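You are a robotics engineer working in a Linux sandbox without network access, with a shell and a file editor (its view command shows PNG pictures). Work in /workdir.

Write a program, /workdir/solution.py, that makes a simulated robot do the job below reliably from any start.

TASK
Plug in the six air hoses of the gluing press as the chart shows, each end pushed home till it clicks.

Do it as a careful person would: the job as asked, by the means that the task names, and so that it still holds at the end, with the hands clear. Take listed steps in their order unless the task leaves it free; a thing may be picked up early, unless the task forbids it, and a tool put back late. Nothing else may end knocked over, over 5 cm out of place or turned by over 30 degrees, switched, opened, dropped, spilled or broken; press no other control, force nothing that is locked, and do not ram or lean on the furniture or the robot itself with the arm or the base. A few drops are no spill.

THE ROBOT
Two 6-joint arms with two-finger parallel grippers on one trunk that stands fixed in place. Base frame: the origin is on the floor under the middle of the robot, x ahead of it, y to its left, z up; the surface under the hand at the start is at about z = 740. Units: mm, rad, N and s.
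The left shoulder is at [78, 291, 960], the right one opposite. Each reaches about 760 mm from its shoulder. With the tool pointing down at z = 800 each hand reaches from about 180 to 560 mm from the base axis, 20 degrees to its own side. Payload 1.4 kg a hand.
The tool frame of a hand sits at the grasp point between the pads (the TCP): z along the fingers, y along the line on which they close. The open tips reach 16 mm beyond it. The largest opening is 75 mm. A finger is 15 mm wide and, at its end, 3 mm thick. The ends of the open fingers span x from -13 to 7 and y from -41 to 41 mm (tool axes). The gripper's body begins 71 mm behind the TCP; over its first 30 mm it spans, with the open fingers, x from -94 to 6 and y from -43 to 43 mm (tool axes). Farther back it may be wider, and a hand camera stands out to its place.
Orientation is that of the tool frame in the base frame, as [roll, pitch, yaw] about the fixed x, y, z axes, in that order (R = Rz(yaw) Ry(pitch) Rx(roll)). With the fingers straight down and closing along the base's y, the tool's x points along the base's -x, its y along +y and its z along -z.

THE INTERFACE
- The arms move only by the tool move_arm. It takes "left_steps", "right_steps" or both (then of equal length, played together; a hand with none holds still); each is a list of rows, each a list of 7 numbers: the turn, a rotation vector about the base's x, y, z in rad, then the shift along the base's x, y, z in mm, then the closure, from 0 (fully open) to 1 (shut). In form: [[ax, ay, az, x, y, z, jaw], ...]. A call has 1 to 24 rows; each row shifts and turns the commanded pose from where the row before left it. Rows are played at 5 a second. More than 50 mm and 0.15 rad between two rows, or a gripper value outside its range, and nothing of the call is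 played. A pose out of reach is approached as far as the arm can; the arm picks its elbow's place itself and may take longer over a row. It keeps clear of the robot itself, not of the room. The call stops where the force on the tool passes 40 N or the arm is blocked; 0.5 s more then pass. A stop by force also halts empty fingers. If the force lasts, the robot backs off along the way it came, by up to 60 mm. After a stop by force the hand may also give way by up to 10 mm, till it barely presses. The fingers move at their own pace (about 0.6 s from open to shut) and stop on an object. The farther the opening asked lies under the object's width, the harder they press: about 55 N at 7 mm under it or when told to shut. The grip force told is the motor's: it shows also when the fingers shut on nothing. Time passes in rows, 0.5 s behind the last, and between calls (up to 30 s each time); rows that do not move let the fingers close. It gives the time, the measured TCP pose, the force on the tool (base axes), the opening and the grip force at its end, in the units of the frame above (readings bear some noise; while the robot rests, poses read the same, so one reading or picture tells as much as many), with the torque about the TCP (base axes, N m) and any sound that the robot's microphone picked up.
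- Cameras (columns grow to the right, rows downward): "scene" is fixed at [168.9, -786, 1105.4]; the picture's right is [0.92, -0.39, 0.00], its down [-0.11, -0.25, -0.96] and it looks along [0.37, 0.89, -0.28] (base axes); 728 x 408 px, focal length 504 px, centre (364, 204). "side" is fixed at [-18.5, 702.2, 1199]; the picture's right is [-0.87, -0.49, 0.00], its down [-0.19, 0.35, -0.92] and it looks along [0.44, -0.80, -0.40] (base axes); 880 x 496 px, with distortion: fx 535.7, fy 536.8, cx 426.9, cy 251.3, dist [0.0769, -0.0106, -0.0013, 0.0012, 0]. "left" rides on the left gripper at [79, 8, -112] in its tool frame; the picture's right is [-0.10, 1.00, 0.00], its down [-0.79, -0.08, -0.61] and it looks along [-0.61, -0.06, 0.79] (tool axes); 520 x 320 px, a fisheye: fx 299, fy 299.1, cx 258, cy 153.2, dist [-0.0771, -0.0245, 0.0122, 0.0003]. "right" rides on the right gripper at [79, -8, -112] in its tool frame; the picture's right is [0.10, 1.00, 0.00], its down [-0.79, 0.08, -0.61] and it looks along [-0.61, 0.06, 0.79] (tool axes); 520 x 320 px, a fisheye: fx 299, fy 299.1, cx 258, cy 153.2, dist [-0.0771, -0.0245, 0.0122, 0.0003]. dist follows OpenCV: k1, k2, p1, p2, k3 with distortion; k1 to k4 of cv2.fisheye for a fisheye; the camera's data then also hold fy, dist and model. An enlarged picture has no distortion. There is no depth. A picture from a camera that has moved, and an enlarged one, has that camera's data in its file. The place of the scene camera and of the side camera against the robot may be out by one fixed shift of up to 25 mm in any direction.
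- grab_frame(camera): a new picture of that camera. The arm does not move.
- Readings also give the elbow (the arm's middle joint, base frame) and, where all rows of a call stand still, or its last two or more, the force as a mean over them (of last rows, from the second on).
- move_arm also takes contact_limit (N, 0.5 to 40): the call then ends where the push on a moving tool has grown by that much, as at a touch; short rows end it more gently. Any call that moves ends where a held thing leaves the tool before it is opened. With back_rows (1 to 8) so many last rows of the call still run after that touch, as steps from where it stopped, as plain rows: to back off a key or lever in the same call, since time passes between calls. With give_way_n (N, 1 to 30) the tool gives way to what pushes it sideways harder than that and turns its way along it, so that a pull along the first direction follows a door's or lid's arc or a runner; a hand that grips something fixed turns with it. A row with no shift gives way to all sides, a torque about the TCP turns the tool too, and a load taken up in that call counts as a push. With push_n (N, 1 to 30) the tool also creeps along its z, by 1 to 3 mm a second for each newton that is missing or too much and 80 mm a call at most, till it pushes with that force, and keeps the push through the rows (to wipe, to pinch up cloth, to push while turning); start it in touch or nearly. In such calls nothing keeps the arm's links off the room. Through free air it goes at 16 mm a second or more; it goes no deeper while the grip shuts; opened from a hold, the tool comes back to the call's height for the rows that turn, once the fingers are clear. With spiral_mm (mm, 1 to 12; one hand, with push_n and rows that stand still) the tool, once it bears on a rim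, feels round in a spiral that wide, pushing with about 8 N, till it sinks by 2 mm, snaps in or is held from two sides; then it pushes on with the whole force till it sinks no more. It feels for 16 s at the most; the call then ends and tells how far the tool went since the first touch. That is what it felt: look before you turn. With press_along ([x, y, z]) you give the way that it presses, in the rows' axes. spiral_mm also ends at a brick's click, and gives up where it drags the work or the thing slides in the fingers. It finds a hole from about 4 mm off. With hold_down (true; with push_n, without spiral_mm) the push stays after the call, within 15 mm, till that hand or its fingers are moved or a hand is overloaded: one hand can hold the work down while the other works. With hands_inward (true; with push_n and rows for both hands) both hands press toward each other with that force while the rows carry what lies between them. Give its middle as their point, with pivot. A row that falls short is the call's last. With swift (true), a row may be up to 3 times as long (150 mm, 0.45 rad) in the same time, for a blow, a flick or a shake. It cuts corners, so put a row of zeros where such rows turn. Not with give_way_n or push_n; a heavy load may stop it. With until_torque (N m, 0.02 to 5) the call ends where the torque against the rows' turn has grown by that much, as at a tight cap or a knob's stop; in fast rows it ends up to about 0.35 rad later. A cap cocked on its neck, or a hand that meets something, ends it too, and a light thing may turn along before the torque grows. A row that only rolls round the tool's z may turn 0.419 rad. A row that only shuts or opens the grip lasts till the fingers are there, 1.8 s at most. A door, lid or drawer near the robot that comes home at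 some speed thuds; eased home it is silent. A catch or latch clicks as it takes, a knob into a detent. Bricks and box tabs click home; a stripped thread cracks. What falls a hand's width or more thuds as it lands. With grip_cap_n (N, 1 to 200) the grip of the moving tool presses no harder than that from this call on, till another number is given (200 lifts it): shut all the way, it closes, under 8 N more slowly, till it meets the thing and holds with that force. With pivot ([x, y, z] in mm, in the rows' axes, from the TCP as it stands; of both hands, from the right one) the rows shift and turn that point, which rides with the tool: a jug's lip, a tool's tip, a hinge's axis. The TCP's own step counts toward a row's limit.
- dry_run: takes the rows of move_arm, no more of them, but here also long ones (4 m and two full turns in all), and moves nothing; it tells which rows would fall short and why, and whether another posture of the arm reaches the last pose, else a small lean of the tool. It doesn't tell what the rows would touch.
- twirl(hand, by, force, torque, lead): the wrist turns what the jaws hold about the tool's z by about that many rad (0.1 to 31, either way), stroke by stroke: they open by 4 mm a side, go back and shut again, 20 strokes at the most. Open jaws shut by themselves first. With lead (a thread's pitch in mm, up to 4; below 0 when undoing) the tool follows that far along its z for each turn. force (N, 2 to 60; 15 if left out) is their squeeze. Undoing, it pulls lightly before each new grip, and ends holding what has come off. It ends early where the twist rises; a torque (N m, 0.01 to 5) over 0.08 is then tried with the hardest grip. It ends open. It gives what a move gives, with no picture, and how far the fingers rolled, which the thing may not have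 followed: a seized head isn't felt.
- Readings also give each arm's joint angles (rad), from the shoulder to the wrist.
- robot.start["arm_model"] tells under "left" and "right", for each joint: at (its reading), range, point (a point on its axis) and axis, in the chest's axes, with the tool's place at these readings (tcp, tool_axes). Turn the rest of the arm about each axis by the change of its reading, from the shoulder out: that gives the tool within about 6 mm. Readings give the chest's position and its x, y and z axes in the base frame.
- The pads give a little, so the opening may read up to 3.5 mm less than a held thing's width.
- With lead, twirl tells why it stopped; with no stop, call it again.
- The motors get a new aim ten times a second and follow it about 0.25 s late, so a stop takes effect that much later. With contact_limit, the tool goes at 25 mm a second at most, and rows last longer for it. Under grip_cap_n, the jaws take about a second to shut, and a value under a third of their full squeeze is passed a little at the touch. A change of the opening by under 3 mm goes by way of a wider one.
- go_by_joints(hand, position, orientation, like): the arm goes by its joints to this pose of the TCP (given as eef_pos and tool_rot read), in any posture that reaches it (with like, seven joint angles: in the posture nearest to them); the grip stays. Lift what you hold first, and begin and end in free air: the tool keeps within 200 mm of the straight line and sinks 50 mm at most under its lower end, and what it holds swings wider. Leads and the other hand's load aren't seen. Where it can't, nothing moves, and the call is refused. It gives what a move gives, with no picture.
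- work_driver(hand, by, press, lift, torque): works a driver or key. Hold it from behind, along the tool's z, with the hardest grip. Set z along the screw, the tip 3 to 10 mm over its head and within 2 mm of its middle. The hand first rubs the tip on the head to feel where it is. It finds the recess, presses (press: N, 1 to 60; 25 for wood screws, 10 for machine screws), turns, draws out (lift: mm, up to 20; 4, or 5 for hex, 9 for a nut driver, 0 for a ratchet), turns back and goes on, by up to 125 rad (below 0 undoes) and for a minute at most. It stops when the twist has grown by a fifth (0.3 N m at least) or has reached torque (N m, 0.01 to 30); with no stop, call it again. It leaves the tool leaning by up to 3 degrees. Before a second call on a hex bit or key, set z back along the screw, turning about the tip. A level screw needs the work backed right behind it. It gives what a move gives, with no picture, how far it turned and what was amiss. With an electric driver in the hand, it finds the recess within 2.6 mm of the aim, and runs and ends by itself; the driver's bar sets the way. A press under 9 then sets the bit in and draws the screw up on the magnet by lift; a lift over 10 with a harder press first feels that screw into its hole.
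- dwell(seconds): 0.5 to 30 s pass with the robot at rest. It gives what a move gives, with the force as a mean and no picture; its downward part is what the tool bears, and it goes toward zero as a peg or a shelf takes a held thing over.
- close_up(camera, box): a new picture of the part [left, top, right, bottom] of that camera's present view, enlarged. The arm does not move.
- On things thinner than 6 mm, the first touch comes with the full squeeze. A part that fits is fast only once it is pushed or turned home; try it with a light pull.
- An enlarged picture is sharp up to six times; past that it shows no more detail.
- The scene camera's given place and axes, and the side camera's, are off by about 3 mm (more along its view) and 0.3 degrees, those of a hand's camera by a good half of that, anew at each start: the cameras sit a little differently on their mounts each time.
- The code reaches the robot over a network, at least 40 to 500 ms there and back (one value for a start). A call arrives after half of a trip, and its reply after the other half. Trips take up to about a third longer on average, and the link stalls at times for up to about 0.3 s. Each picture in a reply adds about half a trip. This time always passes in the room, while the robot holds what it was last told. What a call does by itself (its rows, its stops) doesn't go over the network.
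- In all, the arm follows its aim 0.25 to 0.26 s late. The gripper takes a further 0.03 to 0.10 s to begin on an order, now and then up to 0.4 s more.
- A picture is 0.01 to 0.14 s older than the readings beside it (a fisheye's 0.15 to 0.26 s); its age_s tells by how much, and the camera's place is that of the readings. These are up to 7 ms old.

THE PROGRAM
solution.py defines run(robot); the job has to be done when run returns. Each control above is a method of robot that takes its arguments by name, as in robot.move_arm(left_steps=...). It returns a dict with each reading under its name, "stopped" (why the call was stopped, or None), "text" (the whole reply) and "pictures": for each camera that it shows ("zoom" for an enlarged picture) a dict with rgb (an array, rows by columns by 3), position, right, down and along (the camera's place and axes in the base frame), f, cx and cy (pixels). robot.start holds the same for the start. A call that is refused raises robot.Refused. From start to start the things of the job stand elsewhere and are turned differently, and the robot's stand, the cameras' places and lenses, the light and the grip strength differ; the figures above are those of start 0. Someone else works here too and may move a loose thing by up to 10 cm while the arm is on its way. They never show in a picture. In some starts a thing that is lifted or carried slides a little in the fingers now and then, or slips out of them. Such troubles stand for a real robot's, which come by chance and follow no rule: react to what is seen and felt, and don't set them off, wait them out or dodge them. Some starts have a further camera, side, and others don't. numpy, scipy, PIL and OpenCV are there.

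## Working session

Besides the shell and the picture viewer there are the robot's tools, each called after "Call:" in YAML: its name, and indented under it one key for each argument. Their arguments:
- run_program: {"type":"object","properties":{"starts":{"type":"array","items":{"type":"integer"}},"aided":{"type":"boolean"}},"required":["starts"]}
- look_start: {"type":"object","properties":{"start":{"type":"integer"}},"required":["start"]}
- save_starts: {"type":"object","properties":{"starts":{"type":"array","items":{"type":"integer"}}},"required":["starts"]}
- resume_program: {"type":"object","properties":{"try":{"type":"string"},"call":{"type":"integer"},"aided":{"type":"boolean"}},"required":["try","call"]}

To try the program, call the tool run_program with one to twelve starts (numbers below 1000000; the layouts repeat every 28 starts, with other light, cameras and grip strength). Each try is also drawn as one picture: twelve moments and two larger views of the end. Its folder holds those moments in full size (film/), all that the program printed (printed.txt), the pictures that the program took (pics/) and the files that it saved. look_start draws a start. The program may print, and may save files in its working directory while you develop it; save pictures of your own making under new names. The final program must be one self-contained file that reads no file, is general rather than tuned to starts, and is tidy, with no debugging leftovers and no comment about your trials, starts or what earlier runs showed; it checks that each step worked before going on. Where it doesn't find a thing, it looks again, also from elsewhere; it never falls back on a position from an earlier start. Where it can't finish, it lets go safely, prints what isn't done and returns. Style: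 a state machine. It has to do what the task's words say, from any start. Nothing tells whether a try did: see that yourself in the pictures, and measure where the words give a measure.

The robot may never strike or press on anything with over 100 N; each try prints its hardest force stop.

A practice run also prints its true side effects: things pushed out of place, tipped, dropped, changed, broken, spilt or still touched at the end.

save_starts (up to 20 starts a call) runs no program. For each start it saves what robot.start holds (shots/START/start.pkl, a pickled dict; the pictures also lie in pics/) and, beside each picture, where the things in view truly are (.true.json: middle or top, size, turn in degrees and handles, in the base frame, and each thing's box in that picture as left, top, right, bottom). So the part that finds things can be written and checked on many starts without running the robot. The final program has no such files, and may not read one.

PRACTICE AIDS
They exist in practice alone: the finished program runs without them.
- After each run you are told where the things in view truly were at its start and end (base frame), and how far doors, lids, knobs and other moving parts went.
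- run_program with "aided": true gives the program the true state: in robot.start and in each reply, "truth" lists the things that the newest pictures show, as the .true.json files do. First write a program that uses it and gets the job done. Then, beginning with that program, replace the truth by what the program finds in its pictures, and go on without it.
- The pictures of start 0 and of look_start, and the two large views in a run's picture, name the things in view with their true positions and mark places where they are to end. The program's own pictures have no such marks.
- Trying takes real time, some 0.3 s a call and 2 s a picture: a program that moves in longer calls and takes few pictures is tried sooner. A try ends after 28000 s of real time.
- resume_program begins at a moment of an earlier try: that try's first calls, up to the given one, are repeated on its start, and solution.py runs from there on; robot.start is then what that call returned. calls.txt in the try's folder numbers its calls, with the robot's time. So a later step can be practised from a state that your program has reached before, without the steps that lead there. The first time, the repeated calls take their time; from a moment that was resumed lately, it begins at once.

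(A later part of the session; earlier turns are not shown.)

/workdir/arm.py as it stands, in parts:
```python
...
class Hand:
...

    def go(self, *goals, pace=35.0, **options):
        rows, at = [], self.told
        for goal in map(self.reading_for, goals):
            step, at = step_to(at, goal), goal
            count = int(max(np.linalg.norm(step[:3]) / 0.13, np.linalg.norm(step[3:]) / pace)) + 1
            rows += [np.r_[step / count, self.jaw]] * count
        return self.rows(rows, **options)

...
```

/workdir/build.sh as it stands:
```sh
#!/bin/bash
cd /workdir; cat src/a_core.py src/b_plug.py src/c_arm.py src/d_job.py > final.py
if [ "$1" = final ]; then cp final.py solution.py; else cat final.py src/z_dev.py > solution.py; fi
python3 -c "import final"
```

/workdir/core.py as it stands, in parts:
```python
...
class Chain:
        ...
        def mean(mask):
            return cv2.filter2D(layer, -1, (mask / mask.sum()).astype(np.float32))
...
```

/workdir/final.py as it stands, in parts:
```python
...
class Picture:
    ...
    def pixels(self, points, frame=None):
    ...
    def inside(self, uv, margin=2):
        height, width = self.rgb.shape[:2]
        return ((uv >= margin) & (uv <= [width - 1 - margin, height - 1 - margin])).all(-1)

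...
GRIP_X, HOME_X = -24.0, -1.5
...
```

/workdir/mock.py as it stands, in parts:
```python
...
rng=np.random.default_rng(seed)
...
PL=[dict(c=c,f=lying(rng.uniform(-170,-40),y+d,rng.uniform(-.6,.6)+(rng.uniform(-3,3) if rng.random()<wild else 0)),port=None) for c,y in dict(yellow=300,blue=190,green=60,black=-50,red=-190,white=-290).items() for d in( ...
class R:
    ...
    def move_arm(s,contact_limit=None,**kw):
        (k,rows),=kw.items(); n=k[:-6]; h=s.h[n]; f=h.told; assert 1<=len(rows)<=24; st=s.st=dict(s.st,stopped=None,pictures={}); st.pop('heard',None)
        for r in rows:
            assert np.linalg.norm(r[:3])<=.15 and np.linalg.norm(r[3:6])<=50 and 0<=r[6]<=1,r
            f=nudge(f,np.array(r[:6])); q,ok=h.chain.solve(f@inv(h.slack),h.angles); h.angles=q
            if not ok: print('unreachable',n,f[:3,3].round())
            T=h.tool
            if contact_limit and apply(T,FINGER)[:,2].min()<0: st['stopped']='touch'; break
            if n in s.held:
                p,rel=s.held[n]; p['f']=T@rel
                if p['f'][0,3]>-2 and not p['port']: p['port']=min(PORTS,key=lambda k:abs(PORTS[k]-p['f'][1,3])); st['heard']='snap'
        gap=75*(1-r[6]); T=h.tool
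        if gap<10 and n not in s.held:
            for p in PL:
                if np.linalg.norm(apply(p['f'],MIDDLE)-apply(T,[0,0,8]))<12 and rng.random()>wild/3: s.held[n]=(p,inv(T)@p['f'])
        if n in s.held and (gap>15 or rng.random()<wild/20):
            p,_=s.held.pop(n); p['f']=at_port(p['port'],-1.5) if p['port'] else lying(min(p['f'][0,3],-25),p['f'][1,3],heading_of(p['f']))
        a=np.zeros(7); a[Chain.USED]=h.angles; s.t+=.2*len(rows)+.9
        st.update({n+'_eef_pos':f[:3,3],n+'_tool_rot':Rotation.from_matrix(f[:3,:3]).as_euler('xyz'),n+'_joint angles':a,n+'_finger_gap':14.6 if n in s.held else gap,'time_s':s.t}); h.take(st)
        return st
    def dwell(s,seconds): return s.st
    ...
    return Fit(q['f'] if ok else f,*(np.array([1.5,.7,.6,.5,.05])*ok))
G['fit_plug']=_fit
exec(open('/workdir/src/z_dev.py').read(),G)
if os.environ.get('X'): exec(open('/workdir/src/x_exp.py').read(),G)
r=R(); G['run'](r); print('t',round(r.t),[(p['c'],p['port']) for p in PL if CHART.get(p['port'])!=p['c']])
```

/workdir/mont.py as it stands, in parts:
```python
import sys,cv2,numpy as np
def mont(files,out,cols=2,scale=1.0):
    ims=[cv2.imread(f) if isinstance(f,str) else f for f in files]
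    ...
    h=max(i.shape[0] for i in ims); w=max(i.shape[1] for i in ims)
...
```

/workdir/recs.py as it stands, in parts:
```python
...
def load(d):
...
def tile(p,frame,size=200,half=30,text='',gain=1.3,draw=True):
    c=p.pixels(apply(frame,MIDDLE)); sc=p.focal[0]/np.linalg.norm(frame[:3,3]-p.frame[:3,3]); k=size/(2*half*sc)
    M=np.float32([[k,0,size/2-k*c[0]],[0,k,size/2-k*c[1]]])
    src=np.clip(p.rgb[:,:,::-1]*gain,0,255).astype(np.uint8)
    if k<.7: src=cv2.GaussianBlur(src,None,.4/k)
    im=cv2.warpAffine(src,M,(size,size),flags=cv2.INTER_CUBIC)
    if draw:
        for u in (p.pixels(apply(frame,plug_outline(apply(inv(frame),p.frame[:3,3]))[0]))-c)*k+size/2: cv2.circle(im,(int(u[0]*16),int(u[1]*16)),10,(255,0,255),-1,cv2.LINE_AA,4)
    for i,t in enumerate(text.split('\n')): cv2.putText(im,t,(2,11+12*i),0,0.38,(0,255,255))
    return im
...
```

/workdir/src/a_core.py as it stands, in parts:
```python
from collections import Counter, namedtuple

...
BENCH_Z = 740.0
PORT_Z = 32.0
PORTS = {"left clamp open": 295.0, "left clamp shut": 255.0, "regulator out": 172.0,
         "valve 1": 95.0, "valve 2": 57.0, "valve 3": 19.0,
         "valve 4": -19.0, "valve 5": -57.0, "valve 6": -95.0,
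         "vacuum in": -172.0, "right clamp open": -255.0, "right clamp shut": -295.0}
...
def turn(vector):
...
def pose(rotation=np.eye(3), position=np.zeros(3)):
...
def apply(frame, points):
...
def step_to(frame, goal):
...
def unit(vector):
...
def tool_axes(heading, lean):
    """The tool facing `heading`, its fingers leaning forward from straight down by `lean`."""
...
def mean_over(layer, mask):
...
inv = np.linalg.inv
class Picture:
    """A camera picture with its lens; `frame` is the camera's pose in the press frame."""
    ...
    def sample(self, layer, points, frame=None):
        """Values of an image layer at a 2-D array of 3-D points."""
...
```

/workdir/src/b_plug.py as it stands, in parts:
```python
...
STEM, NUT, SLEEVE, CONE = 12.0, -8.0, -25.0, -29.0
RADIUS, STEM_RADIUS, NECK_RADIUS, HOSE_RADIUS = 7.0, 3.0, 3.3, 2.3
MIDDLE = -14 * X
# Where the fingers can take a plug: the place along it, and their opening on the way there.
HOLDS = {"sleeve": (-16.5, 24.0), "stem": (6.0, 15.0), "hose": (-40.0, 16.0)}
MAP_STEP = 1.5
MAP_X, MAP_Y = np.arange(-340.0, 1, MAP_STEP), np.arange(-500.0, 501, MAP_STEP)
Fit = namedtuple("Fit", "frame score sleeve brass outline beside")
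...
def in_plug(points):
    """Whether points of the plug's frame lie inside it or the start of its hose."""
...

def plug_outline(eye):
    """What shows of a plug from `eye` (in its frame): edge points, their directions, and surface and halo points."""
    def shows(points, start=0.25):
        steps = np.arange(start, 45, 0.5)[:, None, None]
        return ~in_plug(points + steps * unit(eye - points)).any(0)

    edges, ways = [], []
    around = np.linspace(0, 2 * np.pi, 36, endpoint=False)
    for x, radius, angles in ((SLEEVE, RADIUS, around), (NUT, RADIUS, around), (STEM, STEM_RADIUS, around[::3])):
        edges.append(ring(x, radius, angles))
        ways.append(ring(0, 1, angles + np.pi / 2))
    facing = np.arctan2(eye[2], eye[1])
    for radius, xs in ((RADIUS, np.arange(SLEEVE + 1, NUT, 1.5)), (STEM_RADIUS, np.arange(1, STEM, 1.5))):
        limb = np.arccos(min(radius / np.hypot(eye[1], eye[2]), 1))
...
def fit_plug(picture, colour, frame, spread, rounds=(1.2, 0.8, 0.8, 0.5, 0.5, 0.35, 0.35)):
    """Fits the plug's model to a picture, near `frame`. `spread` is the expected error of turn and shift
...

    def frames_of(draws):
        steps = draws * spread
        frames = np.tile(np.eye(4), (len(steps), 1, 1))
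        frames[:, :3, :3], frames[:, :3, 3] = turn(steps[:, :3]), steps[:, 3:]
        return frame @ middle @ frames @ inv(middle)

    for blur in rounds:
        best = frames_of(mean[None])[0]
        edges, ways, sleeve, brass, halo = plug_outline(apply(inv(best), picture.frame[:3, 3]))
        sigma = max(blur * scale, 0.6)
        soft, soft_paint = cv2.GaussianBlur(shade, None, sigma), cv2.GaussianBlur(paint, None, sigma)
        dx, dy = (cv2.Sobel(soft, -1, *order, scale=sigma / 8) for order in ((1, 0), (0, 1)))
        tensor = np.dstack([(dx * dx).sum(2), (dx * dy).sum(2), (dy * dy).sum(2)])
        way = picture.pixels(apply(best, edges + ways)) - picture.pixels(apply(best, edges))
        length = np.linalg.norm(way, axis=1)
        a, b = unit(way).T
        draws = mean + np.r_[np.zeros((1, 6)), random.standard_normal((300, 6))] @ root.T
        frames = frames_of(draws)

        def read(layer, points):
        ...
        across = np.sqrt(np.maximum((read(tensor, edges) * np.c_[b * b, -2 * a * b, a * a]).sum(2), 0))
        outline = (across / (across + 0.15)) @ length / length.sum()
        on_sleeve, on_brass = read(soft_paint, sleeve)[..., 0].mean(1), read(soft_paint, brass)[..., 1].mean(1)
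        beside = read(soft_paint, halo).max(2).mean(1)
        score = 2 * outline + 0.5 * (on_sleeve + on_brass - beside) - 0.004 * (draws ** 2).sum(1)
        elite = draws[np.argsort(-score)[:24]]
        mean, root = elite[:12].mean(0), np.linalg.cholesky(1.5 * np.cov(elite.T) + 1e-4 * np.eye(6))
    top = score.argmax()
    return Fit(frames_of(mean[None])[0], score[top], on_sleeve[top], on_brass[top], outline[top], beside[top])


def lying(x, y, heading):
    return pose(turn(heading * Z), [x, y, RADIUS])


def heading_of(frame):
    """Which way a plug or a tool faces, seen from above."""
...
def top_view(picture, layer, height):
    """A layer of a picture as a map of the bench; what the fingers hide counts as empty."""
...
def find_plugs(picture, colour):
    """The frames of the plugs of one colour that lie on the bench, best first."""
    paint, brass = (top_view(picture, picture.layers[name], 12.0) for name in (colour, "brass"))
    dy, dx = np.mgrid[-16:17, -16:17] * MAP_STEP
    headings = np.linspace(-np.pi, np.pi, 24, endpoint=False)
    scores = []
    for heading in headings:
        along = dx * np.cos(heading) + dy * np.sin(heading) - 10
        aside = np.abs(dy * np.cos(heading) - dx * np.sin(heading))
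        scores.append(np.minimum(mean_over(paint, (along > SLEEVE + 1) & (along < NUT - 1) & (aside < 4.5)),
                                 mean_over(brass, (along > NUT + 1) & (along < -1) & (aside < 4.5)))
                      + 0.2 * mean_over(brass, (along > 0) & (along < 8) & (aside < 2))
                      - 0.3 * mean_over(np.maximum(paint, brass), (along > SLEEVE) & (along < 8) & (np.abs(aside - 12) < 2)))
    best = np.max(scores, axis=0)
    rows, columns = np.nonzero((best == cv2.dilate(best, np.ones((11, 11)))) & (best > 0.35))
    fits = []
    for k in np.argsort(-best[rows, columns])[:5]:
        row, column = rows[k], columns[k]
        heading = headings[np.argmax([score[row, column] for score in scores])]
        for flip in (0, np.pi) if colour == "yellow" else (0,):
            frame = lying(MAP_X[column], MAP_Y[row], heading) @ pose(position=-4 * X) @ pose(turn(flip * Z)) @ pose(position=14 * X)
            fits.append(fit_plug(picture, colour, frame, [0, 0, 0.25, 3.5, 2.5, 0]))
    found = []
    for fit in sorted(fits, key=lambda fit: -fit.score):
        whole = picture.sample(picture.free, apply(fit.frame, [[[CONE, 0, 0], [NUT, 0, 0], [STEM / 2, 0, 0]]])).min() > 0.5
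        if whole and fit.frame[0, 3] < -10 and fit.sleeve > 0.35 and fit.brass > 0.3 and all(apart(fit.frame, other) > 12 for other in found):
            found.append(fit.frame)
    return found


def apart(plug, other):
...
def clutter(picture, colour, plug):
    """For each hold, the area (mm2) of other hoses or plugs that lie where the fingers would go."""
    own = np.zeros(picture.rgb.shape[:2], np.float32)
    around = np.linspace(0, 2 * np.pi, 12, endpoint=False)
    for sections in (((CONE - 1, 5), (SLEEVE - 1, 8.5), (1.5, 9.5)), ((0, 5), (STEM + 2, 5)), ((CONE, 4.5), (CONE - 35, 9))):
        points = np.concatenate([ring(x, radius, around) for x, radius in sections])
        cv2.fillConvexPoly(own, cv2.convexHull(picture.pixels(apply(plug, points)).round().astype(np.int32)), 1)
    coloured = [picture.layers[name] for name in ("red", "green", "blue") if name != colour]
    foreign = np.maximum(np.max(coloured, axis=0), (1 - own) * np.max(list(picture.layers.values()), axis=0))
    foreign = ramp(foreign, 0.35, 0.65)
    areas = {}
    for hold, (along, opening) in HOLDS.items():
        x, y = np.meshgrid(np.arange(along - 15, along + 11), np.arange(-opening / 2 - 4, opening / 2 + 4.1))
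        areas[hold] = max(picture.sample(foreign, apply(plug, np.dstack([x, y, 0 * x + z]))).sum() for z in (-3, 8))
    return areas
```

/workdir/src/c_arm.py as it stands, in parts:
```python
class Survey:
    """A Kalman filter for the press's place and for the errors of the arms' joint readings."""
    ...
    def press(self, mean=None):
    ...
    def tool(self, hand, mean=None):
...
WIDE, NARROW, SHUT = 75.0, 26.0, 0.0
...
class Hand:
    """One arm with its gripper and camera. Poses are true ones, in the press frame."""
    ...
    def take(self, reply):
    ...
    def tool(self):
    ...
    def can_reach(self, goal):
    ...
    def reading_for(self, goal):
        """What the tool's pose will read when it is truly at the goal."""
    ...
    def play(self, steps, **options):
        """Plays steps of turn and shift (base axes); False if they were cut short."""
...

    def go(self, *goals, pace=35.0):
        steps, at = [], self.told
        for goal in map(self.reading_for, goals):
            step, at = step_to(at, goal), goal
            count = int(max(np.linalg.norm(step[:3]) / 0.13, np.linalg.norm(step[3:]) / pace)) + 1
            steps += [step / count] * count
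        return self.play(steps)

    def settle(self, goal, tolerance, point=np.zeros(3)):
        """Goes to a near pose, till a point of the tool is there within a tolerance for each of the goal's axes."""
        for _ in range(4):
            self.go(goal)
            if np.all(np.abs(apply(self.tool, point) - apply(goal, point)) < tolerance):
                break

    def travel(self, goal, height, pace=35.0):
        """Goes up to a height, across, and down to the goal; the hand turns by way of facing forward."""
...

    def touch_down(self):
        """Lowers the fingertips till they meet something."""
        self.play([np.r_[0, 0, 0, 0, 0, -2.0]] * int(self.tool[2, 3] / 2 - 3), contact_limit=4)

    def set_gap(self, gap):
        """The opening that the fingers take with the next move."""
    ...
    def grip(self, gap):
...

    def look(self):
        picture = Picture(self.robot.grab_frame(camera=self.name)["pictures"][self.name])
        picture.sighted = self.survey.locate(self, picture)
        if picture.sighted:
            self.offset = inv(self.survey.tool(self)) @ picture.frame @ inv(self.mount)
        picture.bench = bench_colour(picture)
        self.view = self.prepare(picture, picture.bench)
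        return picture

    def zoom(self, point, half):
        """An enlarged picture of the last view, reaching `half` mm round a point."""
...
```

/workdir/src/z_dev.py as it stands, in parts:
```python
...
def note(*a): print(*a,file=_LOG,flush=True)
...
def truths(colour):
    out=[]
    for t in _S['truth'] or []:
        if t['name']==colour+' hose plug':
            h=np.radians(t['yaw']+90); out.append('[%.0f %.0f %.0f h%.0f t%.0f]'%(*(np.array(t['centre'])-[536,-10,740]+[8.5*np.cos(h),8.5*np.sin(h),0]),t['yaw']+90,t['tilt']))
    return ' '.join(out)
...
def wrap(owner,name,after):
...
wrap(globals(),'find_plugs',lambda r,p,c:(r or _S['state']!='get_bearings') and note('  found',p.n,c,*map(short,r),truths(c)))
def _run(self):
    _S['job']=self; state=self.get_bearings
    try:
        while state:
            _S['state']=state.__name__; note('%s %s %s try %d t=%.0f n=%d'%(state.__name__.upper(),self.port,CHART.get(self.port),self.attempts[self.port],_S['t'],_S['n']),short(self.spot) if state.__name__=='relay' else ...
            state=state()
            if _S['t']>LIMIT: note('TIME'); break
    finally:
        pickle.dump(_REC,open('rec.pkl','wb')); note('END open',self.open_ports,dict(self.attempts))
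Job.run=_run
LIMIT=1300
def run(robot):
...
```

View /workdir/tmp/a.png

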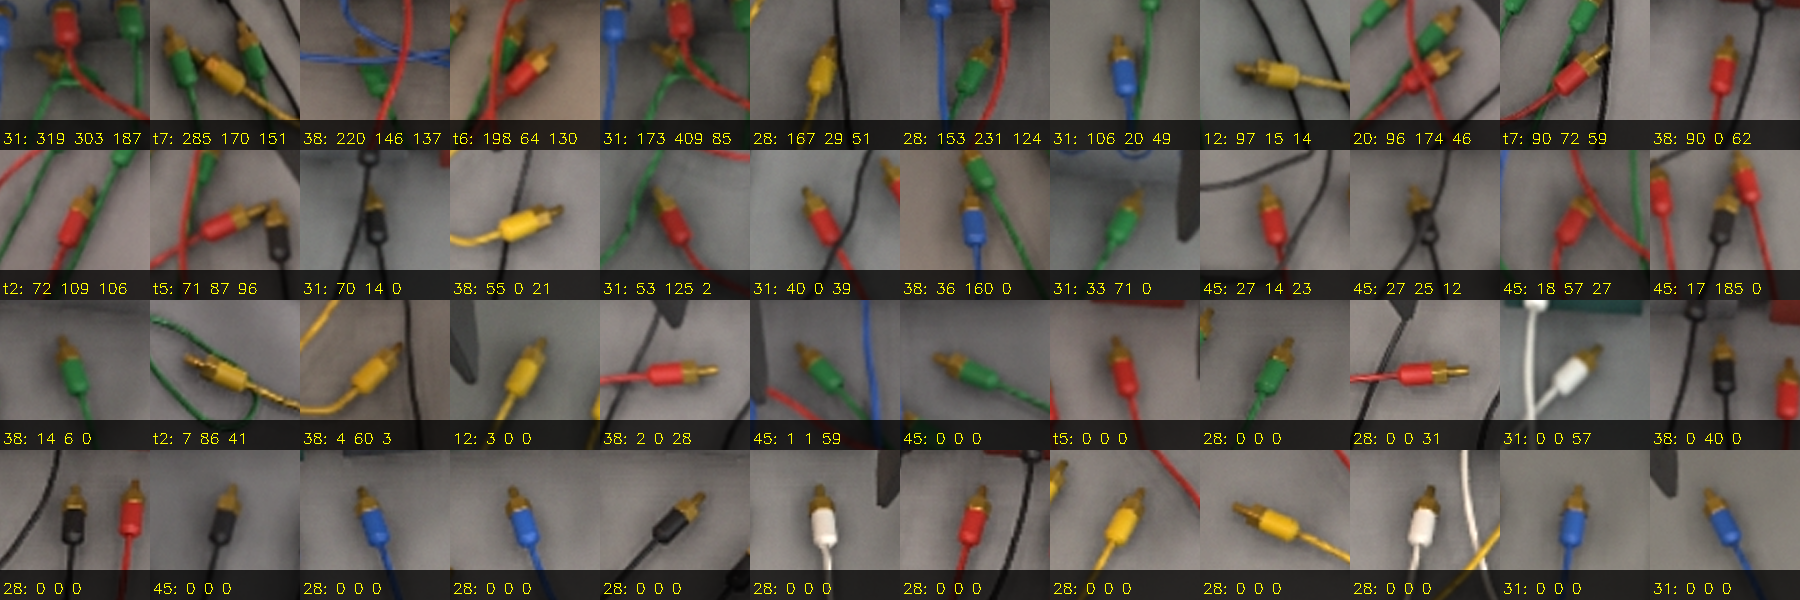

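```bash
cd /workdir && cp src/d_job.py src/old_d_job.txt && python3 - <<'EOF'
p='/workdir/src/b_plug.py'; s=open(p).read()
s=s.replace('''HOLDS = {"sleeve": (-16.5, 24.0), "stem": (6.0, 15.0), "hose": (-40.0, 16.0)}''',
'''Hold = namedtuple("Hold", "along opening thinnest thickest")
SLEEVE_HOLD = Hold(-18.0, 24.0, 12.5, 17.0)
HOLDS = (SLEEVE_HOLD, Hold(-2.0, 26.0, 11.0, 18.0), Hold(-42.0, 15.0, 0.8, 7.0))''')
s=s.replace("# Where the fingers can take a plug: the place along it, and their opening on the way there.",
"# The fingers can take a plug by its sleeve, its nut or its hose: where, how wide they open, and the gap they shut to.")
s=s.replace('''    for hold, (along, opening) in HOLDS.items():
        x, y = np.meshgrid(np.arange(along - 15, along + 11), np.arange(-opening / 2 - 4, opening / 2 + 4.1))
        areas[hold] = max(picture.sample(foreign, apply(plug, np.dstack([x, y, 0 * x + z]))).sum() for z in (-3, 8))''',
'''    for hold in HOLDS:
        x, y = np.meshgrid(hold.along + np.arange(-15, 11), np.arange(-hold.opening / 2 - 4, hold.opening / 2 + 4.1))
        areas[hold] = max(picture.sample(foreign, apply(plug, np.dstack([x, y, 0 * x + z]))).sum() for z in (-3, 8))''')
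s=s.replace('''def plug_outline(eye):
    """What shows of a plug from `eye` (in its frame): edge points, their directions, and surface and halo points."""
    def shows(points, start=0.25):
        steps = np.arange(start, 45, 0.5)[:, None, None]
        return ~in_plug(points + steps * unit(eye - points)).any(0)
''','''def plug_outline(frame, camera):
    """What shows of a plug to a camera: edge points, their directions, and points on its sleeve, its brass and
    round it, all in the plug's frame."""
    eye = apply(inv(frame), camera)

    def shows(points, start=0.25):
        steps = np.arange(start, 45, 0.5)[:, None, None]
        return ~in_plug(points + steps * unit(eye - points)).any(0) & (apply(frame, points)[:, 0] < HOME_X + 1)
''')
s=s.replace("plug_outline(apply(inv(best), picture.frame[:3, 3]))","plug_outline(best, picture.frame[:3, 3])")
s=s.replace('''        for flip in (0, np.pi) if colour == "yellow" else (0,):
            frame = lying(MAP_X[column], MAP_Y[row], heading) @ pose(position=-4 * X) @ pose(turn(flip * Z)) @ pose(position=14 * X)
            fits.append(fit_plug(picture, colour, frame, [0, 0, 0.25, 3.5, 2.5, 0]))
''','''        frame = lying(MAP_X[column], MAP_Y[row], heading) @ pose(position=10 * X)
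        if frame[0, 3] < -8:
            fits.append(fit_either_way(picture, colour, frame, [0, 0, 0.25, 3.5, 2.5, 0]))
''')
s=s.replace('''def lying(x, y, heading):''','''def fit_either_way(picture, colour, frame, spread):
    """A yellow sleeve looks like brass, so such a plug is tried end for end too."""
    frames = [frame, frame @ pose(turn(np.pi * Z), -27 * X)] if colour == "yellow" else [frame]
    return max((fit_plug(picture, colour, frame, spread) for frame in frames), key=lambda fit: fit.score)


def convincing(fit):
    return fit.outline > 0.33 and fit.sleeve > 0.15 and fit.brass > 0.2 and fit.score > 1.05


def lying(x, y, heading):''')
s=s.replace("fit.sleeve > 0.35 and fit.brass > 0.3","fit.sleeve > 0.25 and fit.brass > 0.25")
s=s.replace("(best > 0.35)","(best > 0.28)")
s=s.replace("    return Fit(frames_of","    return Fit(frames_of")
s=s.replace('''        best = frames_of(mean[None])[0]
''','''        best = frames_of(mean[None])[0]
        if apply(best, NUT * X)[0] > HOME_X - 2:
            return Fit(frame, 0, 0, 0, 0, 0)
''')
s+='''

def free_spots(picture, near, reach=1.0):
    """Places to lay a plug down, the clearest and nearest first; `reach` scales the room that it is given."""
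    taken = top_view(picture, np.max(list(picture.layers.values()), axis=0), 5.0)
    taken += 0.05 * (1 - top_view(picture, np.ones_like(picture.free), 5.0))
    dy, dx = np.mgrid[-45:46, -45:46] * MAP_STEP
    weight = np.exp(-((dx + 16) / (28 * reach ** 0.5)) ** 4 - (dy / (22 * reach)) ** 4)
    cost = (2000 * mean_over(taken, weight) + np.hypot(0.7 * (MAP_X - near[0]), MAP_Y[:, None] - near[1]))[::6, ::6]
    cost[:, (MAP_X[::6] > -65) | (MAP_X[::6] < -205)] = np.inf
    rows, columns = np.unravel_index(np.argsort(cost, axis=None)[:40:2], cost.shape)
    return np.c_[MAP_X[6 * columns], MAP_Y[6 * rows]]
'''
open(p,'w').write(s)
p='/workdir/src/a_core.py'; s=open(p).read()
s=s.replace("PORT_Z = 32.0\n","PORT_Z, HOME_X = 32.0, -1.5\n"); open(p,'w').write(s)
p='/workdir/src/c_arm.py'; s=open(p).read()
s=s.replace("def go(self, *goals, pace=35.0):","def go(self, *goals, pace=35.0, **options):").replace("        return self.play(steps)\n","        return self.play(steps, **options)\n")
s=s.replace('''    def settle(self, goal, tolerance, point=np.zeros(3)):
        """Goes to a near pose, till a point of the tool is there within a tolerance for each of the goal's axes."""
        for _ in range(4):
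            self.go(goal)
            if np.all(np.abs(apply(self.tool, point) - apply(goal, point)) < tolerance):
                break
''','''    def settle(self, goal):
        """Makes up for the arm's lag, till the tool is within 2 mm of a near pose."""
        for _ in range(2):
            if np.abs(goal - self.tool)[:3, 3].max() > 2:
                self.go(goal)
''')
s=s.replace('''    def touch_down(self):
        """Lowers the fingertips till they meet something."""
        self.play([np.r_[0, 0, 0, 0, 0, -2.0]] * int(self.tool[2, 3] / 2 - 3), contact_limit=4)
''','''    def touch_down(self, lowest):
        """Lowers the tool till it meets something, at most to that height."""
        self.play([np.r_[0, 0, 0, 0, 0, -2.0]] * int((self.tool[2, 3] - lowest) / 2), contact_limit=7)
''')
s=s.replace('''    def look(self):
        picture = Picture(''','''    def rest(self, seconds):
        self.take(self.robot.dwell(seconds=seconds))

    def look(self):
        self.rest(0.5)
        picture = Picture(''')
open(p,'w').write(s)
p='/workdir/recs.py'; s=open(p).read()
s=s.replace("plug_outline(apply(inv(frame),p.frame[:3,3]))","plug_outline(frame,p.frame[:3,3])"); open(p,'w').write(s)
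EOF
cat > src/d_job.py <<'EOF'


# The chart, in the order of work. The hoses that change sides come last, when the others can't be dragged along.
CHART = {"vacuum in": "black", "valve 6": "black", "valve 3": "green",
         "valve 1": "blue", "regulator out": "blue", "left clamp open": "green",
         "valve 4": "white", "right clamp open": "white",
         "valve 2": "red", "left clamp shut": "red", "valve 5": "yellow", "right clamp shut": "yellow"}
LEAN = np.radians(40)
TRAVEL_Z, HANGING_Z = 100.0, 525.0
ATTEMPTS, INSPECTIONS = 12, 5
Grasp = namedtuple("Grasp", "hold lean flip")
PUSHING = Grasp(SLEEVE_HOLD, LEAN, 0.0)
Loose = namedtuple("Loose", "frame score clutter")


def grip_on(plug, grasp=PUSHING):
    """The tool's pose with its fingertips round a plug, as deep as the plug's underside."""
    axes = tool_axes(heading_of(plug) + grasp.flip, grasp.lean)
    depth = 16 + 6 * np.tan(grasp.lean) - RADIUS / np.cos(grasp.lean)
    return pose(axes, apply(plug, grasp.hold.along * X) - depth * axes[:, 2])


def at_port(port, x, aside=0.0, rise=0.0):
    return pose(position=[x, PORTS[port] + aside, PORT_Z + rise])


def raised(frame, by):
    return pose(frame[:3, :3], frame[:3, 3] + by * Z)


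def facing(x, y, z, lean):
    return pose(tool_axes(0, lean), [x, y, z])


def vantage(x, y):
    """The tool's pose that shows a place on the bench between the open fingers."""
    return facing(np.clip(x - 90, -280, -150), y, 185, 0.1)


class Job:
    """The state machine: each state is a method that returns the next one."""

    def __init__(self, robot):
        survey = Survey()
        self.robot = robot
        self.hands = [Hand(robot, name, survey) for name in ("left", "right")]
        self.hand = self.hands[0]
        self.open_ports = list(CHART)
        self.hints = {colour: [] for colour in CHART.values()}
        self.attempts, self.relays, self.holds_tried = Counter(), Counter(), Counter()
        self.inspections = self.misses = 0
        self.port = self.plug = self.clutter = self.grasp = self.spot = self.landing = self.held = self.aimed = None

    def run(self):
        state, refusals = self.get_bearings, 0
        while state:
            try:
                state = state()
            except self.robot.Refused as refusal:
                print(f"A call was refused: {refusal}")
                refusals += 1
                state = self.let_go if refusals < 5 else None
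        for port in self.open_ports:
            print(f"Not done: the {CHART[port]} hose is not plugged into {port}.")

    # ---- helpers

    @property
    def colour(self):
        return CHART[self.port]

    @property
    def partner(self):
        return next(port for port in CHART if CHART[port] == self.colour and port != self.port)

    def changes_sides(self, plug):
        return self.partner in self.open_ports and abs(plug[1, 3] - (PORTS[self.port] + PORTS[self.partner]) / 2) > 230

    def holding(self):
        return self.grasp.hold.thinnest < self.hand.gap < self.grasp.hold.thickest

    def park(self, hand):
        hand.travel(facing(-250, 400 * hand.side, 220, 0.2), 150)

    def use(self, hand):
        if hand is not self.hand:
            self.park(self.hand)
            self.hand = hand
        return hand

    def look_at(self, x, y):
        """A picture of the bench round a place, by the hand in use if that is near enough."""
        hand = self.hand if y * self.hand.side > -70 and self.hand.can_reach(vantage(x, y)) else self.hands[int(y < 0)]
        self.use(hand).set_gap(WIDE)
        hand.travel(vantage(x, y), TRAVEL_Z)
        return hand.look()

    def examine(self, plug):
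        """A plug of the last view, checked in an enlarged picture; None if it isn't one."""
        picture = self.hand.zoom(apply(plug, MIDDLE), 48)
        fit = fit_either_way(picture, self.colour, plug, [0, 0, .1, 2.5, 2, 0])
        return Loose(fit.frame, fit.score, clutter(picture, self.colour, fit.frame)) if convincing(fit) else None

    def withdraw(self):
        """Opens the fingers a little and draws them back and up."""
        hand = self.hand
        hand.grip(max(hand.gap + 9, 15))
        back = raised(hand.tool @ pose(position=-20 * Z), 10)
        hand.go(back, raised(back, 40))

    # ---- states

    def get_bearings(self):
        """Each hand looks over its half of the bench, which places the press and the plugs."""
        self.park(self.hands[1])
        for y in (230, 90, -90, -230):
            picture = self.look_at(-130, y)
            for colour, plugs in self.hints.items():
                plugs += [plug for plug in find_plugs(picture, colour) if all(apart(plug, other) > 20 for other in plugs)]
        return self.choose_end

    def choose_end(self):
        """Takes the next open port; one that gives trouble is put off."""
        ports = [port for port in self.open_ports if self.attempts[port] < ATTEMPTS]
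        if not ports:
            return self.inspect
        self.port = min(ports, key=lambda port: self.attempts[port] // 6)
        self.attempts[self.port] += 1
        return self.find_plug

    def find_plug(self):
        """Finds the hose's loose plugs and takes the one on the port's side, or the clearer one to lift the hose by."""
        wanted = 1 + (self.partner in self.open_ports)
        hints = [plug[:2, 3] for plug in self.hints[self.colour]] or [np.array([-110, PORTS[self.port]])]
        centre = np.median(hints, axis=0)
        elsewhere = sorted(((x, y) for x in (-80, -210) for y in (340, 200, 60, -60, -200, -340)),
                           key=lambda place: np.linalg.norm(place - centre))
        found = []
        for count, place in enumerate([centre] + elsewhere):
            for plug in find_plugs(self.look_at(*place), self.colour):
                if all(apart(plug, other.frame) > 12 for other in found):
                    found += filter(None, [self.examine(plug)])
            if len(found) >= wanted or (found and count >= 2):
                break
        if not found:
            self.attempts[self.port] += ATTEMPTS // 2
            return self.choose_end
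        found = sorted(found, key=lambda loose: -loose.score)[:wanted]
        self.hints[self.colour] = [loose.frame for loose in found]
        side = np.sign(PORTS[self.port] - PORTS[self.partner])
        chosen = max(found, key=lambda loose: side * loose.frame[1, 3])
        if self.changes_sides(chosen.frame):
            chosen = min(found, key=lambda loose: loose.clutter[SLEEVE_HOLD] + 0.2 * abs(loose.frame[1, 3]))
        self.plug, self.clutter = chosen.frame, chosen.clutter
        return self.plan

    def plan(self):
        """Sends a clear plug straight to its port, if a hand reaches both."""
        self.spot, self.landing, self.grasp = None, None, PUSHING
        pushers = sorted((hand for hand in self.hands if PORTS[self.port] * hand.side > -60
                          and hand.can_reach(grip_on(self.plug))),
                         key=lambda hand: -hand.side * (PORTS[self.port] + 2 * self.plug[1, 3]))
        if not pushers or self.clutter[SLEEVE_HOLD] > 18 * 2 ** self.relays[self.port]:
            return self.plan_relay
        self.use(pushers[0])
        if self.changes_sides(self.plug):
            self.landing = free_spots(self.look_at(-150, 0), (-160, 0), reach=1.6)[0]
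        return self.hover

    def plan_relay(self):
        """Chooses a hand, a hold and a free spot from where the plug can go to its port."""
        x, y = self.plug[:2, 3]
        port_y = PORTS[self.port]
        if abs(port_y) > 60 and y * np.sign(port_y) < -30:
            y = 20 * np.sign(port_y)
        near = np.array([np.clip(x, -170, -100), np.clip(y, -350, 350)])
        places = free_spots(self.look_at(*near), near)
        holds = sorted(HOLDS, key=lambda hold: self.clutter[hold] + 12 * HOLDS.index(hold)
                       + 60 * self.holds_tried[self.port, hold])
        movers = sorted(self.hands, key=lambda hand: -hand.side * self.plug[1, 3])
        ways = [(hand, grasp) for hold in holds for lean in (LEAN, LEAN / 2, 0.0) for flip in (0.0, np.pi)
                for hand in movers for grasp in [Grasp(hold, lean, flip)] if hand.can_reach(grip_on(self.plug, grasp))]
        for heading in (0, 0.5, -0.5, 1.0, -1.0, 1.6, -1.6):
            for (hand, grasp), place in product(ways, places[::4]):
                if hand.can_reach(grip_on(lying(*place, heading), grasp)):
                    self.spot, self.grasp = lying(*place, heading), grasp
                    self.use(hand)
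                    return self.hover
        return self.choose_end

    def hover(self):
        """Looks at the plug again from close by, in case it has been moved."""
        hand = self.hand
        hand.set_gap(NARROW + 10)
        hand.travel(raised(grip_on(self.plug, self.grasp) @ pose(position=-30 * Z), 30), TRAVEL_Z)
        hand.look()
        fit = fit_plug(hand.zoom(apply(self.plug, MIDDLE), 40), self.colour, self.plug, [0, 0, .05, 2.5, 2.5, 0])
        if convincing(fit):
            self.plug = fit.frame
        elif self.attempts[self.port] % 3:
            return self.choose_end
        return self.pick_up

    def pick_up(self):
        """Grips the plug and draws it back, so that a hose that lies on its front slides off."""
        hand, goal = self.hand, grip_on(self.plug, self.grasp)
        self.holds_tried[self.port, self.grasp.hold] += 1
        hand.set_gap(self.grasp.hold.opening)
        hand.go(raised(goal, 30), raised(goal, 16), pace=15)
        hand.settle(raised(goal, 16))
        hand.touch_down(goal[2, 3] - (7 if self.plug[2, 3] < 20 else 1))
        hand.grip(SHUT)
        if not self.holding():
            self.withdraw()
            return self.choose_end
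        short = apply(inv(self.plug), goal[:3, 3]) - apply(inv(self.plug), hand.tool[:3, 3])
        self.held = inv(goal) @ self.plug @ pose(position=short * [1, 0, 1])
        self.hints[self.colour] = [plug for plug in self.hints[self.colour] if apart(plug, self.plug) > 20]
        drawn = hand.tool @ self.held @ pose(position=(self.grasp.hold.along - STEM) * X) @ inv(self.held)
        hand.go(raised(drawn, 5), raised(drawn, 35), pace=15)
        self.misses = 0
        if self.spot is not None:
            return self.relay
        return self.carry if self.landing is None else self.draw_clear

    def relay(self):
        """Lays the plug down on the chosen spot, coming from behind so that the hose trails straight."""
        self.relays[self.port] += 1
        behind = self.spot @ pose(position=-50 * X) @ inv(self.held)
        self.hand.travel(raised(behind, 25), 70, pace=20)
        self.hand.go(raised(self.spot @ inv(self.held), 10), pace=15)
        return self.let_go

    def let_go(self):
        """Sets down what the fingers hold."""
        hand = self.hand
        if self.held is not None:
            if self.holding():
                if hand.tool[0, 3] > -80:
                    hand.go(pose(position=(-85 - hand.tool[0, 3]) * X) @ hand.tool)
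                hand.touch_down(hand.tool[2, 3] - (hand.tool @ self.held)[2, 3] + RADIUS - 3)
            self.hints[self.colour].append(hand.tool @ self.held)
            self.held = None
            self.withdraw()
        return self.choose_end

    def draw_clear(self):
        """Lifts the hose out from under the others till it hangs free, and lays its other end down in the middle."""
        hand, (x, y) = self.hand, self.landing
        start = hand.tool[1, 3]
        side = np.sign(PORTS[self.port] - start)
        path = [facing(-110, start, 200, 0.9), facing(-120, start, 350, 1.3), facing(-130, start, HANGING_Z, 1.65)]
        for _ in range(4):
            if hand.go(*(goal for goal in path if goal[2, 3] > hand.tool[2, 3]), contact_limit=12):
                break
            hand.go(raised(hand.tool, -40))
        else:
            self.spot = lying(-120, start, 0)
            return self.relay
        if not self.holding():
            return self.let_go
        hand.go(facing(x + 40, y, HANGING_Z, 1.65), pace=14)
        hand.rest(2)
        hand.go(facing(x + 40, y, 465, 1.55), facing(x - 10, y + 60 * side, 370, 1.4),
                facing(x - 10, PORTS[self.port] + 70 * side, 250, 1.1),
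                facing(-110, PORTS[self.port] + 40 * side, 130, 0.8), pace=14)
        self.hints[self.colour] = [lying(x, y, 0)]
        return self.carry

    def carry(self):
        """Brings the plug before its port; a long way is taken high, so that the hose sweeps nothing along."""
        hand, goal = self.hand, at_port(self.port, -45, rise=8) @ inv(self.held)
        height = np.clip(0.6 * abs(goal[1, 3] - hand.tool[1, 3]), 70, 150)
        return self.line_up if hand.travel(goal, height, pace=20) and self.holding() else self.let_go

    def line_up(self):
        """Measures how the plug sits in the fingers; one that sits badly is laid down and taken anew."""
        hand = self.hand
        if not (hand.go(at_port(self.port, -29, rise=1) @ inv(self.held)) and self.holding()):
            return self.let_go
        hand.look()
        expected = hand.tool @ self.held
        fit = fit_plug(hand.zoom(apply(expected, MIDDLE), 22), self.colour, expected, [.25, .08, .02, 1.5, 1.5, 2])
        tilt = (inv(expected) @ fit.frame)[2, 0]
        if self.misses >= 3 or (abs(tilt) > 0.13 and self.relays[self.port] < 3):
            return self.take_anew
        tip = apply(fit.frame, MIDDLE) + (STEM * X - MIDDLE) @ expected[:3, :3].T + 26 * (tilt - np.clip(tilt, -.05, .05)) * Z
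        self.aimed = inv(hand.tool) @ pose(expected[:3, :3], tip) @ pose(position=-STEM * X)
        return self.push

    def take_anew(self):
        near = np.array([-110, PORTS[self.port]])
        self.hand.go(at_port(self.port, -50, rise=20) @ inv(self.held))
        self.hand.travel(vantage(*near) @ pose(turn(0.3 * Y)), TRAVEL_Z)
        self.spot = lying(*free_spots(self.hand.look(), near)[0], 0)
        return self.relay

    def push(self):
        """Steers the plug along the port's axis in short steps, making up for the arm's give, till it clicks."""
        hand = self.hand
        start, forward = hand.told, hand.survey.press()[:3, 0]
        aside, rise = (0.0, 0.8, -0.8)[self.misses], 1.0
        commanded, depth = np.zeros(6), (hand.tool @ self.aimed)[0, 3]
        for count in range(18):
            step = step_to(hand.told, hand.reading_for(at_port(self.port, depth, aside, rise) @ inv(self.aimed)))
            step *= 0.55 if count and depth < -14 else 0.9
            step[3:] += 4.5 * forward
            commanded += step
            went_on = hand.play([step / 2] * 2)
            lag = commanded - step_to(start, hand.told)
            clicked = "snap" in hand.heard or "click" in hand.heard
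            depth, _, height = (hand.tool @ self.aimed)[:3, 3]
            missed = depth < -10 and (lag[3:] @ forward > 17 or (depth > -16 and height < PORT_Z - 3.5))
            if clicked or missed or not went_on or lag[3:] @ forward > 40:
                break
        if went_on:
            hand.play([-lag / 4] * 4)
        if clicked:
            self.open_ports.remove(self.port)
            self.held = None
            self.withdraw()
            return self.choose_end
        self.misses += 1
        hand.go(pose(position=-22 * X) @ hand.tool, pace=10)
        return self.line_up

    def inspect(self):
        """Checks every port: a plug that stands out is pushed in anew, one that is missing is fetched again."""
        self.inspections += 1
        before, proud = len(self.open_ports), None
        ports = list(PORTS)[::self.hand.side]
        for group in (ports[first:first + 3] for first in range(0, 12, 3)):
            self.look_at(-60, np.mean([PORTS[port] for port in group]))
            for port in group:
                home = at_port(port, HOME_X - 1)
                picture = self.hand.zoom(apply(home, MIDDLE), 32)
                fit = max((fit_plug(picture, CHART[port], at_port(port, x), [.25, .01, .01, 2, .7, .5]) for x in (-2, -8)),
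                          key=lambda fit: fit.score)
                if convincing(fit) and fit.frame[0, 3] > HOME_X - 2.8:
                    self.open_ports = [other for other in self.open_ports if other != port]
                elif port not in self.open_ports:
                    self.open_ports.append(port)
                    self.hints[CHART[port]] = []
                    if convincing(fit):
                        proud = port, at_port(port, fit.frame[0, 3])
        if len(self.open_ports) <= before or self.inspections >= INSPECTIONS:
            return self.finish
        if proud is None:
            return self.choose_end
        (self.port, self.plug), self.clutter = proud, dict.fromkeys(HOLDS, 0)
        return self.plan

    def finish(self):
        self.park(self.hand)


def run(robot):
    Job(robot).run()
EOF
sed -i 's/^from collections import Counter, namedtuple/from collections import Counter, namedtuple\nfrom itertools import product/' src/a_core.py
python3 - <<'EOF'
p='/workdir/src/z_dev.py'; s=open(p).read()
s=s.replace("short(self.spot) if state.__name__=='relay' else '')","short(self.spot) if state.__name__=='relay' else (self.grasp.hold.along,round(self.grasp.lean,1),round(self.grasp.flip),short(self.plug),self.landing) if state.__name__=='hover' else '')")
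s=s.replace("def _run(self):","wrap(globals(),'clutter',lambda r,p,c,f:note('  clutter',[int(v) for v in r.values()]))\ndef _run(self):")
s=s.replace("LIMIT=1300","LIMIT=1400")
s=s.replace("out.append('[%.0f %.0f %.0f h%.0f t%.0f]'%(*(np.array(t['centre'])-[536,-10,740]+[8.5*np.cos(h),8.5*np.sin(h),0]),t['yaw']+90,t['tilt']))","out.append('[%.0f %.0f %.0f h%.0f t%.0f]'%(*(np.array(t['centre'])-[536,-10,740]+[8.5*np.cos(h),8.5*np.sin(h),0]),t['yaw']+90,t['tilt']))")
open(p,'w').write(s)
p='/workdir/mock.py'; s=open(p).read()
s=s.replace("if np.linalg.norm(apply(p['f'],MIDDLE)-apply(T,[0,0,8]))<12 and rng.random()>wild/3: s.held[n]=(p,inv(T)@p['f'])",
"""for a,g in((-18,14.4),(-2,15),(-42,4)):
                    if n not in s.held and np.linalg.norm(apply(p['f'],a*X)-apply(T,[0,0,10]))<8 and rng.random()>wild/3: s.held[n]=(p,inv(T)@p['f']); s.g=g; p['port']=None""")
s=s.replace("14.6 if n in s.held","s.g if n in s.held").replace("gap>15 or","gap>s.g or")
s=s.replace("                if p['f'][0,3]>-2","""                if T[2,3]>480:
                    for q in PL:
                        if q['c']==p['c'] and q is not p: q['f']=lying(T[0,3]-40,T[1,3],rng.uniform(-1,1))
                if p['f'][0,3]>-2""")
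s=s.replace("G['fit_plug']=_fit","G['fit_plug']=_fit\nG['clutter']=lambda *a:{h:100*(rng.random()<wild)*rng.random() for h in HOLDS}")
open(p,'w').write(s)
EOF
./build.sh && time python3 mock.py 1 && python3 seq.py tmp/mock; for s in 2 3; do python3 mock.py $s 0.5 | sort | uniq -c | sort -rn | head -8; python3 seq.py tmp/mock | tail -4; done
```

```text
t 466 []
== tmp/mock
None None #0 t0 n0: get_bearings
valve 2 red #1 t274 n235: find_plug plan hover pick_up draw_clear carry line_up push*
valve 5 yellow #1 t359 n298: find_plug plan hover pick_up draw_clear carry line_up push*
right clamp shut yellow #1 t449 n362: inspect finish 
 END open [] {'vacuum in': 1, 'valve 6': 1, 'valve 3': 1, 'valve 1': 1, 'regulator out': 1, 'left clamp open': 
      1 unreachable right [ 399. -276.  770.]
      1 unreachable right [ 399. -276.  760.]
      1 unreachable right [ 398. -276.  790.]
      1 unreachable right [ 398. -276.  780.]
      1 unreachable right [ 396. -266.  758.]
      1 unreachable right [ 396. -265.  810.]
      1 unreachable right [ 395. -265.  841.]
      1 unreachable right [ 299. -298.  784.]
valve 5 yellow #1 t694 n598: find_plug plan hover pick_up draw_clear carry line_up push*
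right clamp shut yellow #1 t746 n634: find_plug plan hover pick_up carry let_go
right clamp shut yellow #2 t803 n677: inspect finish 
 END open [] {'vacuum in': 1, 'valve 6': 5, 'valve 3': 2, 'valve 1': 2, 'regulator out': 3, 'left clamp open': 
      1 unreachable left [313.   5. 841.]
      1 unreachable left [313.   5. 810.]
      1 t 851 []
valve 5 yellow #4 t720 n600: find_plug plan plan_relay hover pick_up relay let_go
right clamp shut yellow #1 t778 n650: find_plug plan plan_relay hover pick_up relay let_go
right clamp shut yellow #2 t835 n697: inspect finish 
 END open [] {'vacuum in': 1, 'valve 6': 2, 'valve 3': 1, 'valve 1': 1, 'regulator out': 6, 'left clamp open': 
real	0m2.421s
user	0m2.375s
sys	0m0.098s
```

```bash
cd /workdir
sed -i "s/if not ok: print('unreachable',n,f\[:3,3\].round())/if not ok: print('unreachable',n,G['_S']['state'],G['_S']['n'],'h%.0f'%np.degrees(heading_of(f)),np.round(q,1))/" mock.py
for s in 2 3 4 5; do python3 mock.py $s 0.5 | awk '{k=$3 $4; if(k!=p) print; p=k}' | head -12; done
```

```text
unreachable right relay 429 h0 [ 0.  -0.   3.  -0.6  1.6  0. ]
unreachable right hover 506 h105 [-0.1  0.5  1.8  1.1  0.9 -2. ]
unreachable right pick_up 513 h105 [-0.1  0.7  1.9  0.8  0.9 -2. ]
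t 820 []
unreachable left hover 458 h53 [1.  0.7 1.5 1.2 2.2 2. ]
t 851 []
unreachable right hover 505 h90 [-0.4  0.6  1.7  1.1  0.9 -2. ]
unreachable right pick_up 512 h90 [-0.4  0.7  1.8  0.9  0.9 -2. ]
unreachable right pick_up 776 h-45 [1.1 1.  1.2 1.1 2.2 2. ]
unreachable right carry 777 h-45 [1.1 0.9 1.  1.5 2.2 2. ]
t 967 []
unreachable right pick_up 490 h-100 [0.3 0.7 1.8 0.8 1.9 2. ]
t 963 []
```

```bash
cd /workdir && python3 - <<'EOF'
p='/workdir/src/d_job.py'; s=open(p).read()
s=s.replace('''def vantage(x, y):''','''def above(grip):
    """The tool's pose for a close look before a grip."""
    return raised(grip @ pose(position=-30 * Z), 30)


def can_take(hand, plug, grasp=PUSHING):
    return hand.can_reach(grip_on(plug, grasp)) and hand.can_reach(above(grip_on(plug, grasp)))


def vantage(x, y):''')
s=s.replace('''PORTS[self.port] * hand.side > -60
                          and hand.can_reach(grip_on(self.plug))),''','''PORTS[self.port] * hand.side > -60 and can_take(hand, self.plug)),''')
s=s.replace("if hand.can_reach(grip_on(self.plug, grasp))]","if can_take(hand, self.plug, grasp)]")
s=s.replace("if hand.can_reach(grip_on(lying(*place, heading), grasp)):","if can_take(hand, lying(*place, heading), grasp):")
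s=s.replace("hand.travel(raised(grip_on(self.plug, self.grasp) @ pose(position=-30 * Z), 30), TRAVEL_Z)","hand.travel(above(grip_on(self.plug, self.grasp)), TRAVEL_Z)")
open(p,'w').write(s)
EOF
./build.sh; for s in 1 2 3 4 5 6; do python3 mock.py $s 0.5 | awk '{k=$3 $4; if(k!=p) print; p=k}' | head -5; done
cat > /tmp/t.py <<'EOF'
import sys; sys.path.insert(0,'/workdir')
from recs import *
import time
P,F=load('runs/012_start28')
r=[r for r in P.values() if not r['zoom'] and r['state']=='find_plug'][-1]; p=picture(r); t=time.time()
for port in PORTS:
    if p.inside(p.pixels(at_port(port,0)[:3,3]),20):
        f=fit_plug(p,CHART[port],at_port(port,-2),[.25,.01,.01,2,.7,.5]); print(port,f.frame[:3,3],(100*np.array(f[1:])).round())
print(free_spots(p,(-160,0),1.6)[:3],[x[:3,3] for x in find_plugs(p,'green')],time.time()-t)
EOF
python3 /tmp/t.py
```

```text
unreachable right relay 576 h-0 [-0.3 -0.5  3.  -0.1  1.4 -0.2]
t 1061 []
unreachable right relay 429 h0 [ 0.  -0.   3.  -0.6  1.6  0. ]
t 807 []
t 852 []
unreachable left pick_up 646 h111 [0.1 0.5 2.1 0.7 1.9 2. ]
t 949 []
unreachable right pick_up 490 h-100 [0.3 0.7 1.8 0.8 1.9 2. ]
t 963 []
unreachable left pick_up 213 h-142 [ 0.5  0.6  1.9  0.6  1.6 -2. ]
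t 1049 []
left clamp open [  3.5 294.9  32.3] [44.  0.  0. 23.  0.]
left clamp shut [ -1.1 255.7  32.2] [152.  86.  35.  49.   9.]
regulator out [ -7.1 172.3  31.8] [14.  0.  0.  9.  0.]
valve 1 [-0.3 94.7 32. ] [131.  80.  25.  41.   8.]
valve 2 [-0.3 57.3 32. ] [143.  90.  43.  42.  16.]
valve 3 [-0.2 19.  32. ] [126.  75.  52.  33.   5.]
valve 4 [  0.1 -19.   32.1] [152.  36.  38.  58.   1.]
valve 5 [ -5.1 -57.1  31.8] [16.  0.  0.  9.  1.]
valve 6 [ -1.9 -95.5  31.9] [83. 83.  2. 35. 56.]
vacuum in [  -0.7 -172.6   32.1] [135.  53.  44.  46.  10.]
right clamp open [   0.9 -256.1   32.7] [157.  41.  39.  61.   4.]
right clamp shut [  -0.7 -296.    32.7] [160.  81.  77.  48.  24.]
[[-151.  -32.]
 [-142.  -32.]
 [-160.  -32.]] [array([-40.6,  71.9,   7. ])] 1.6658086776733398
```

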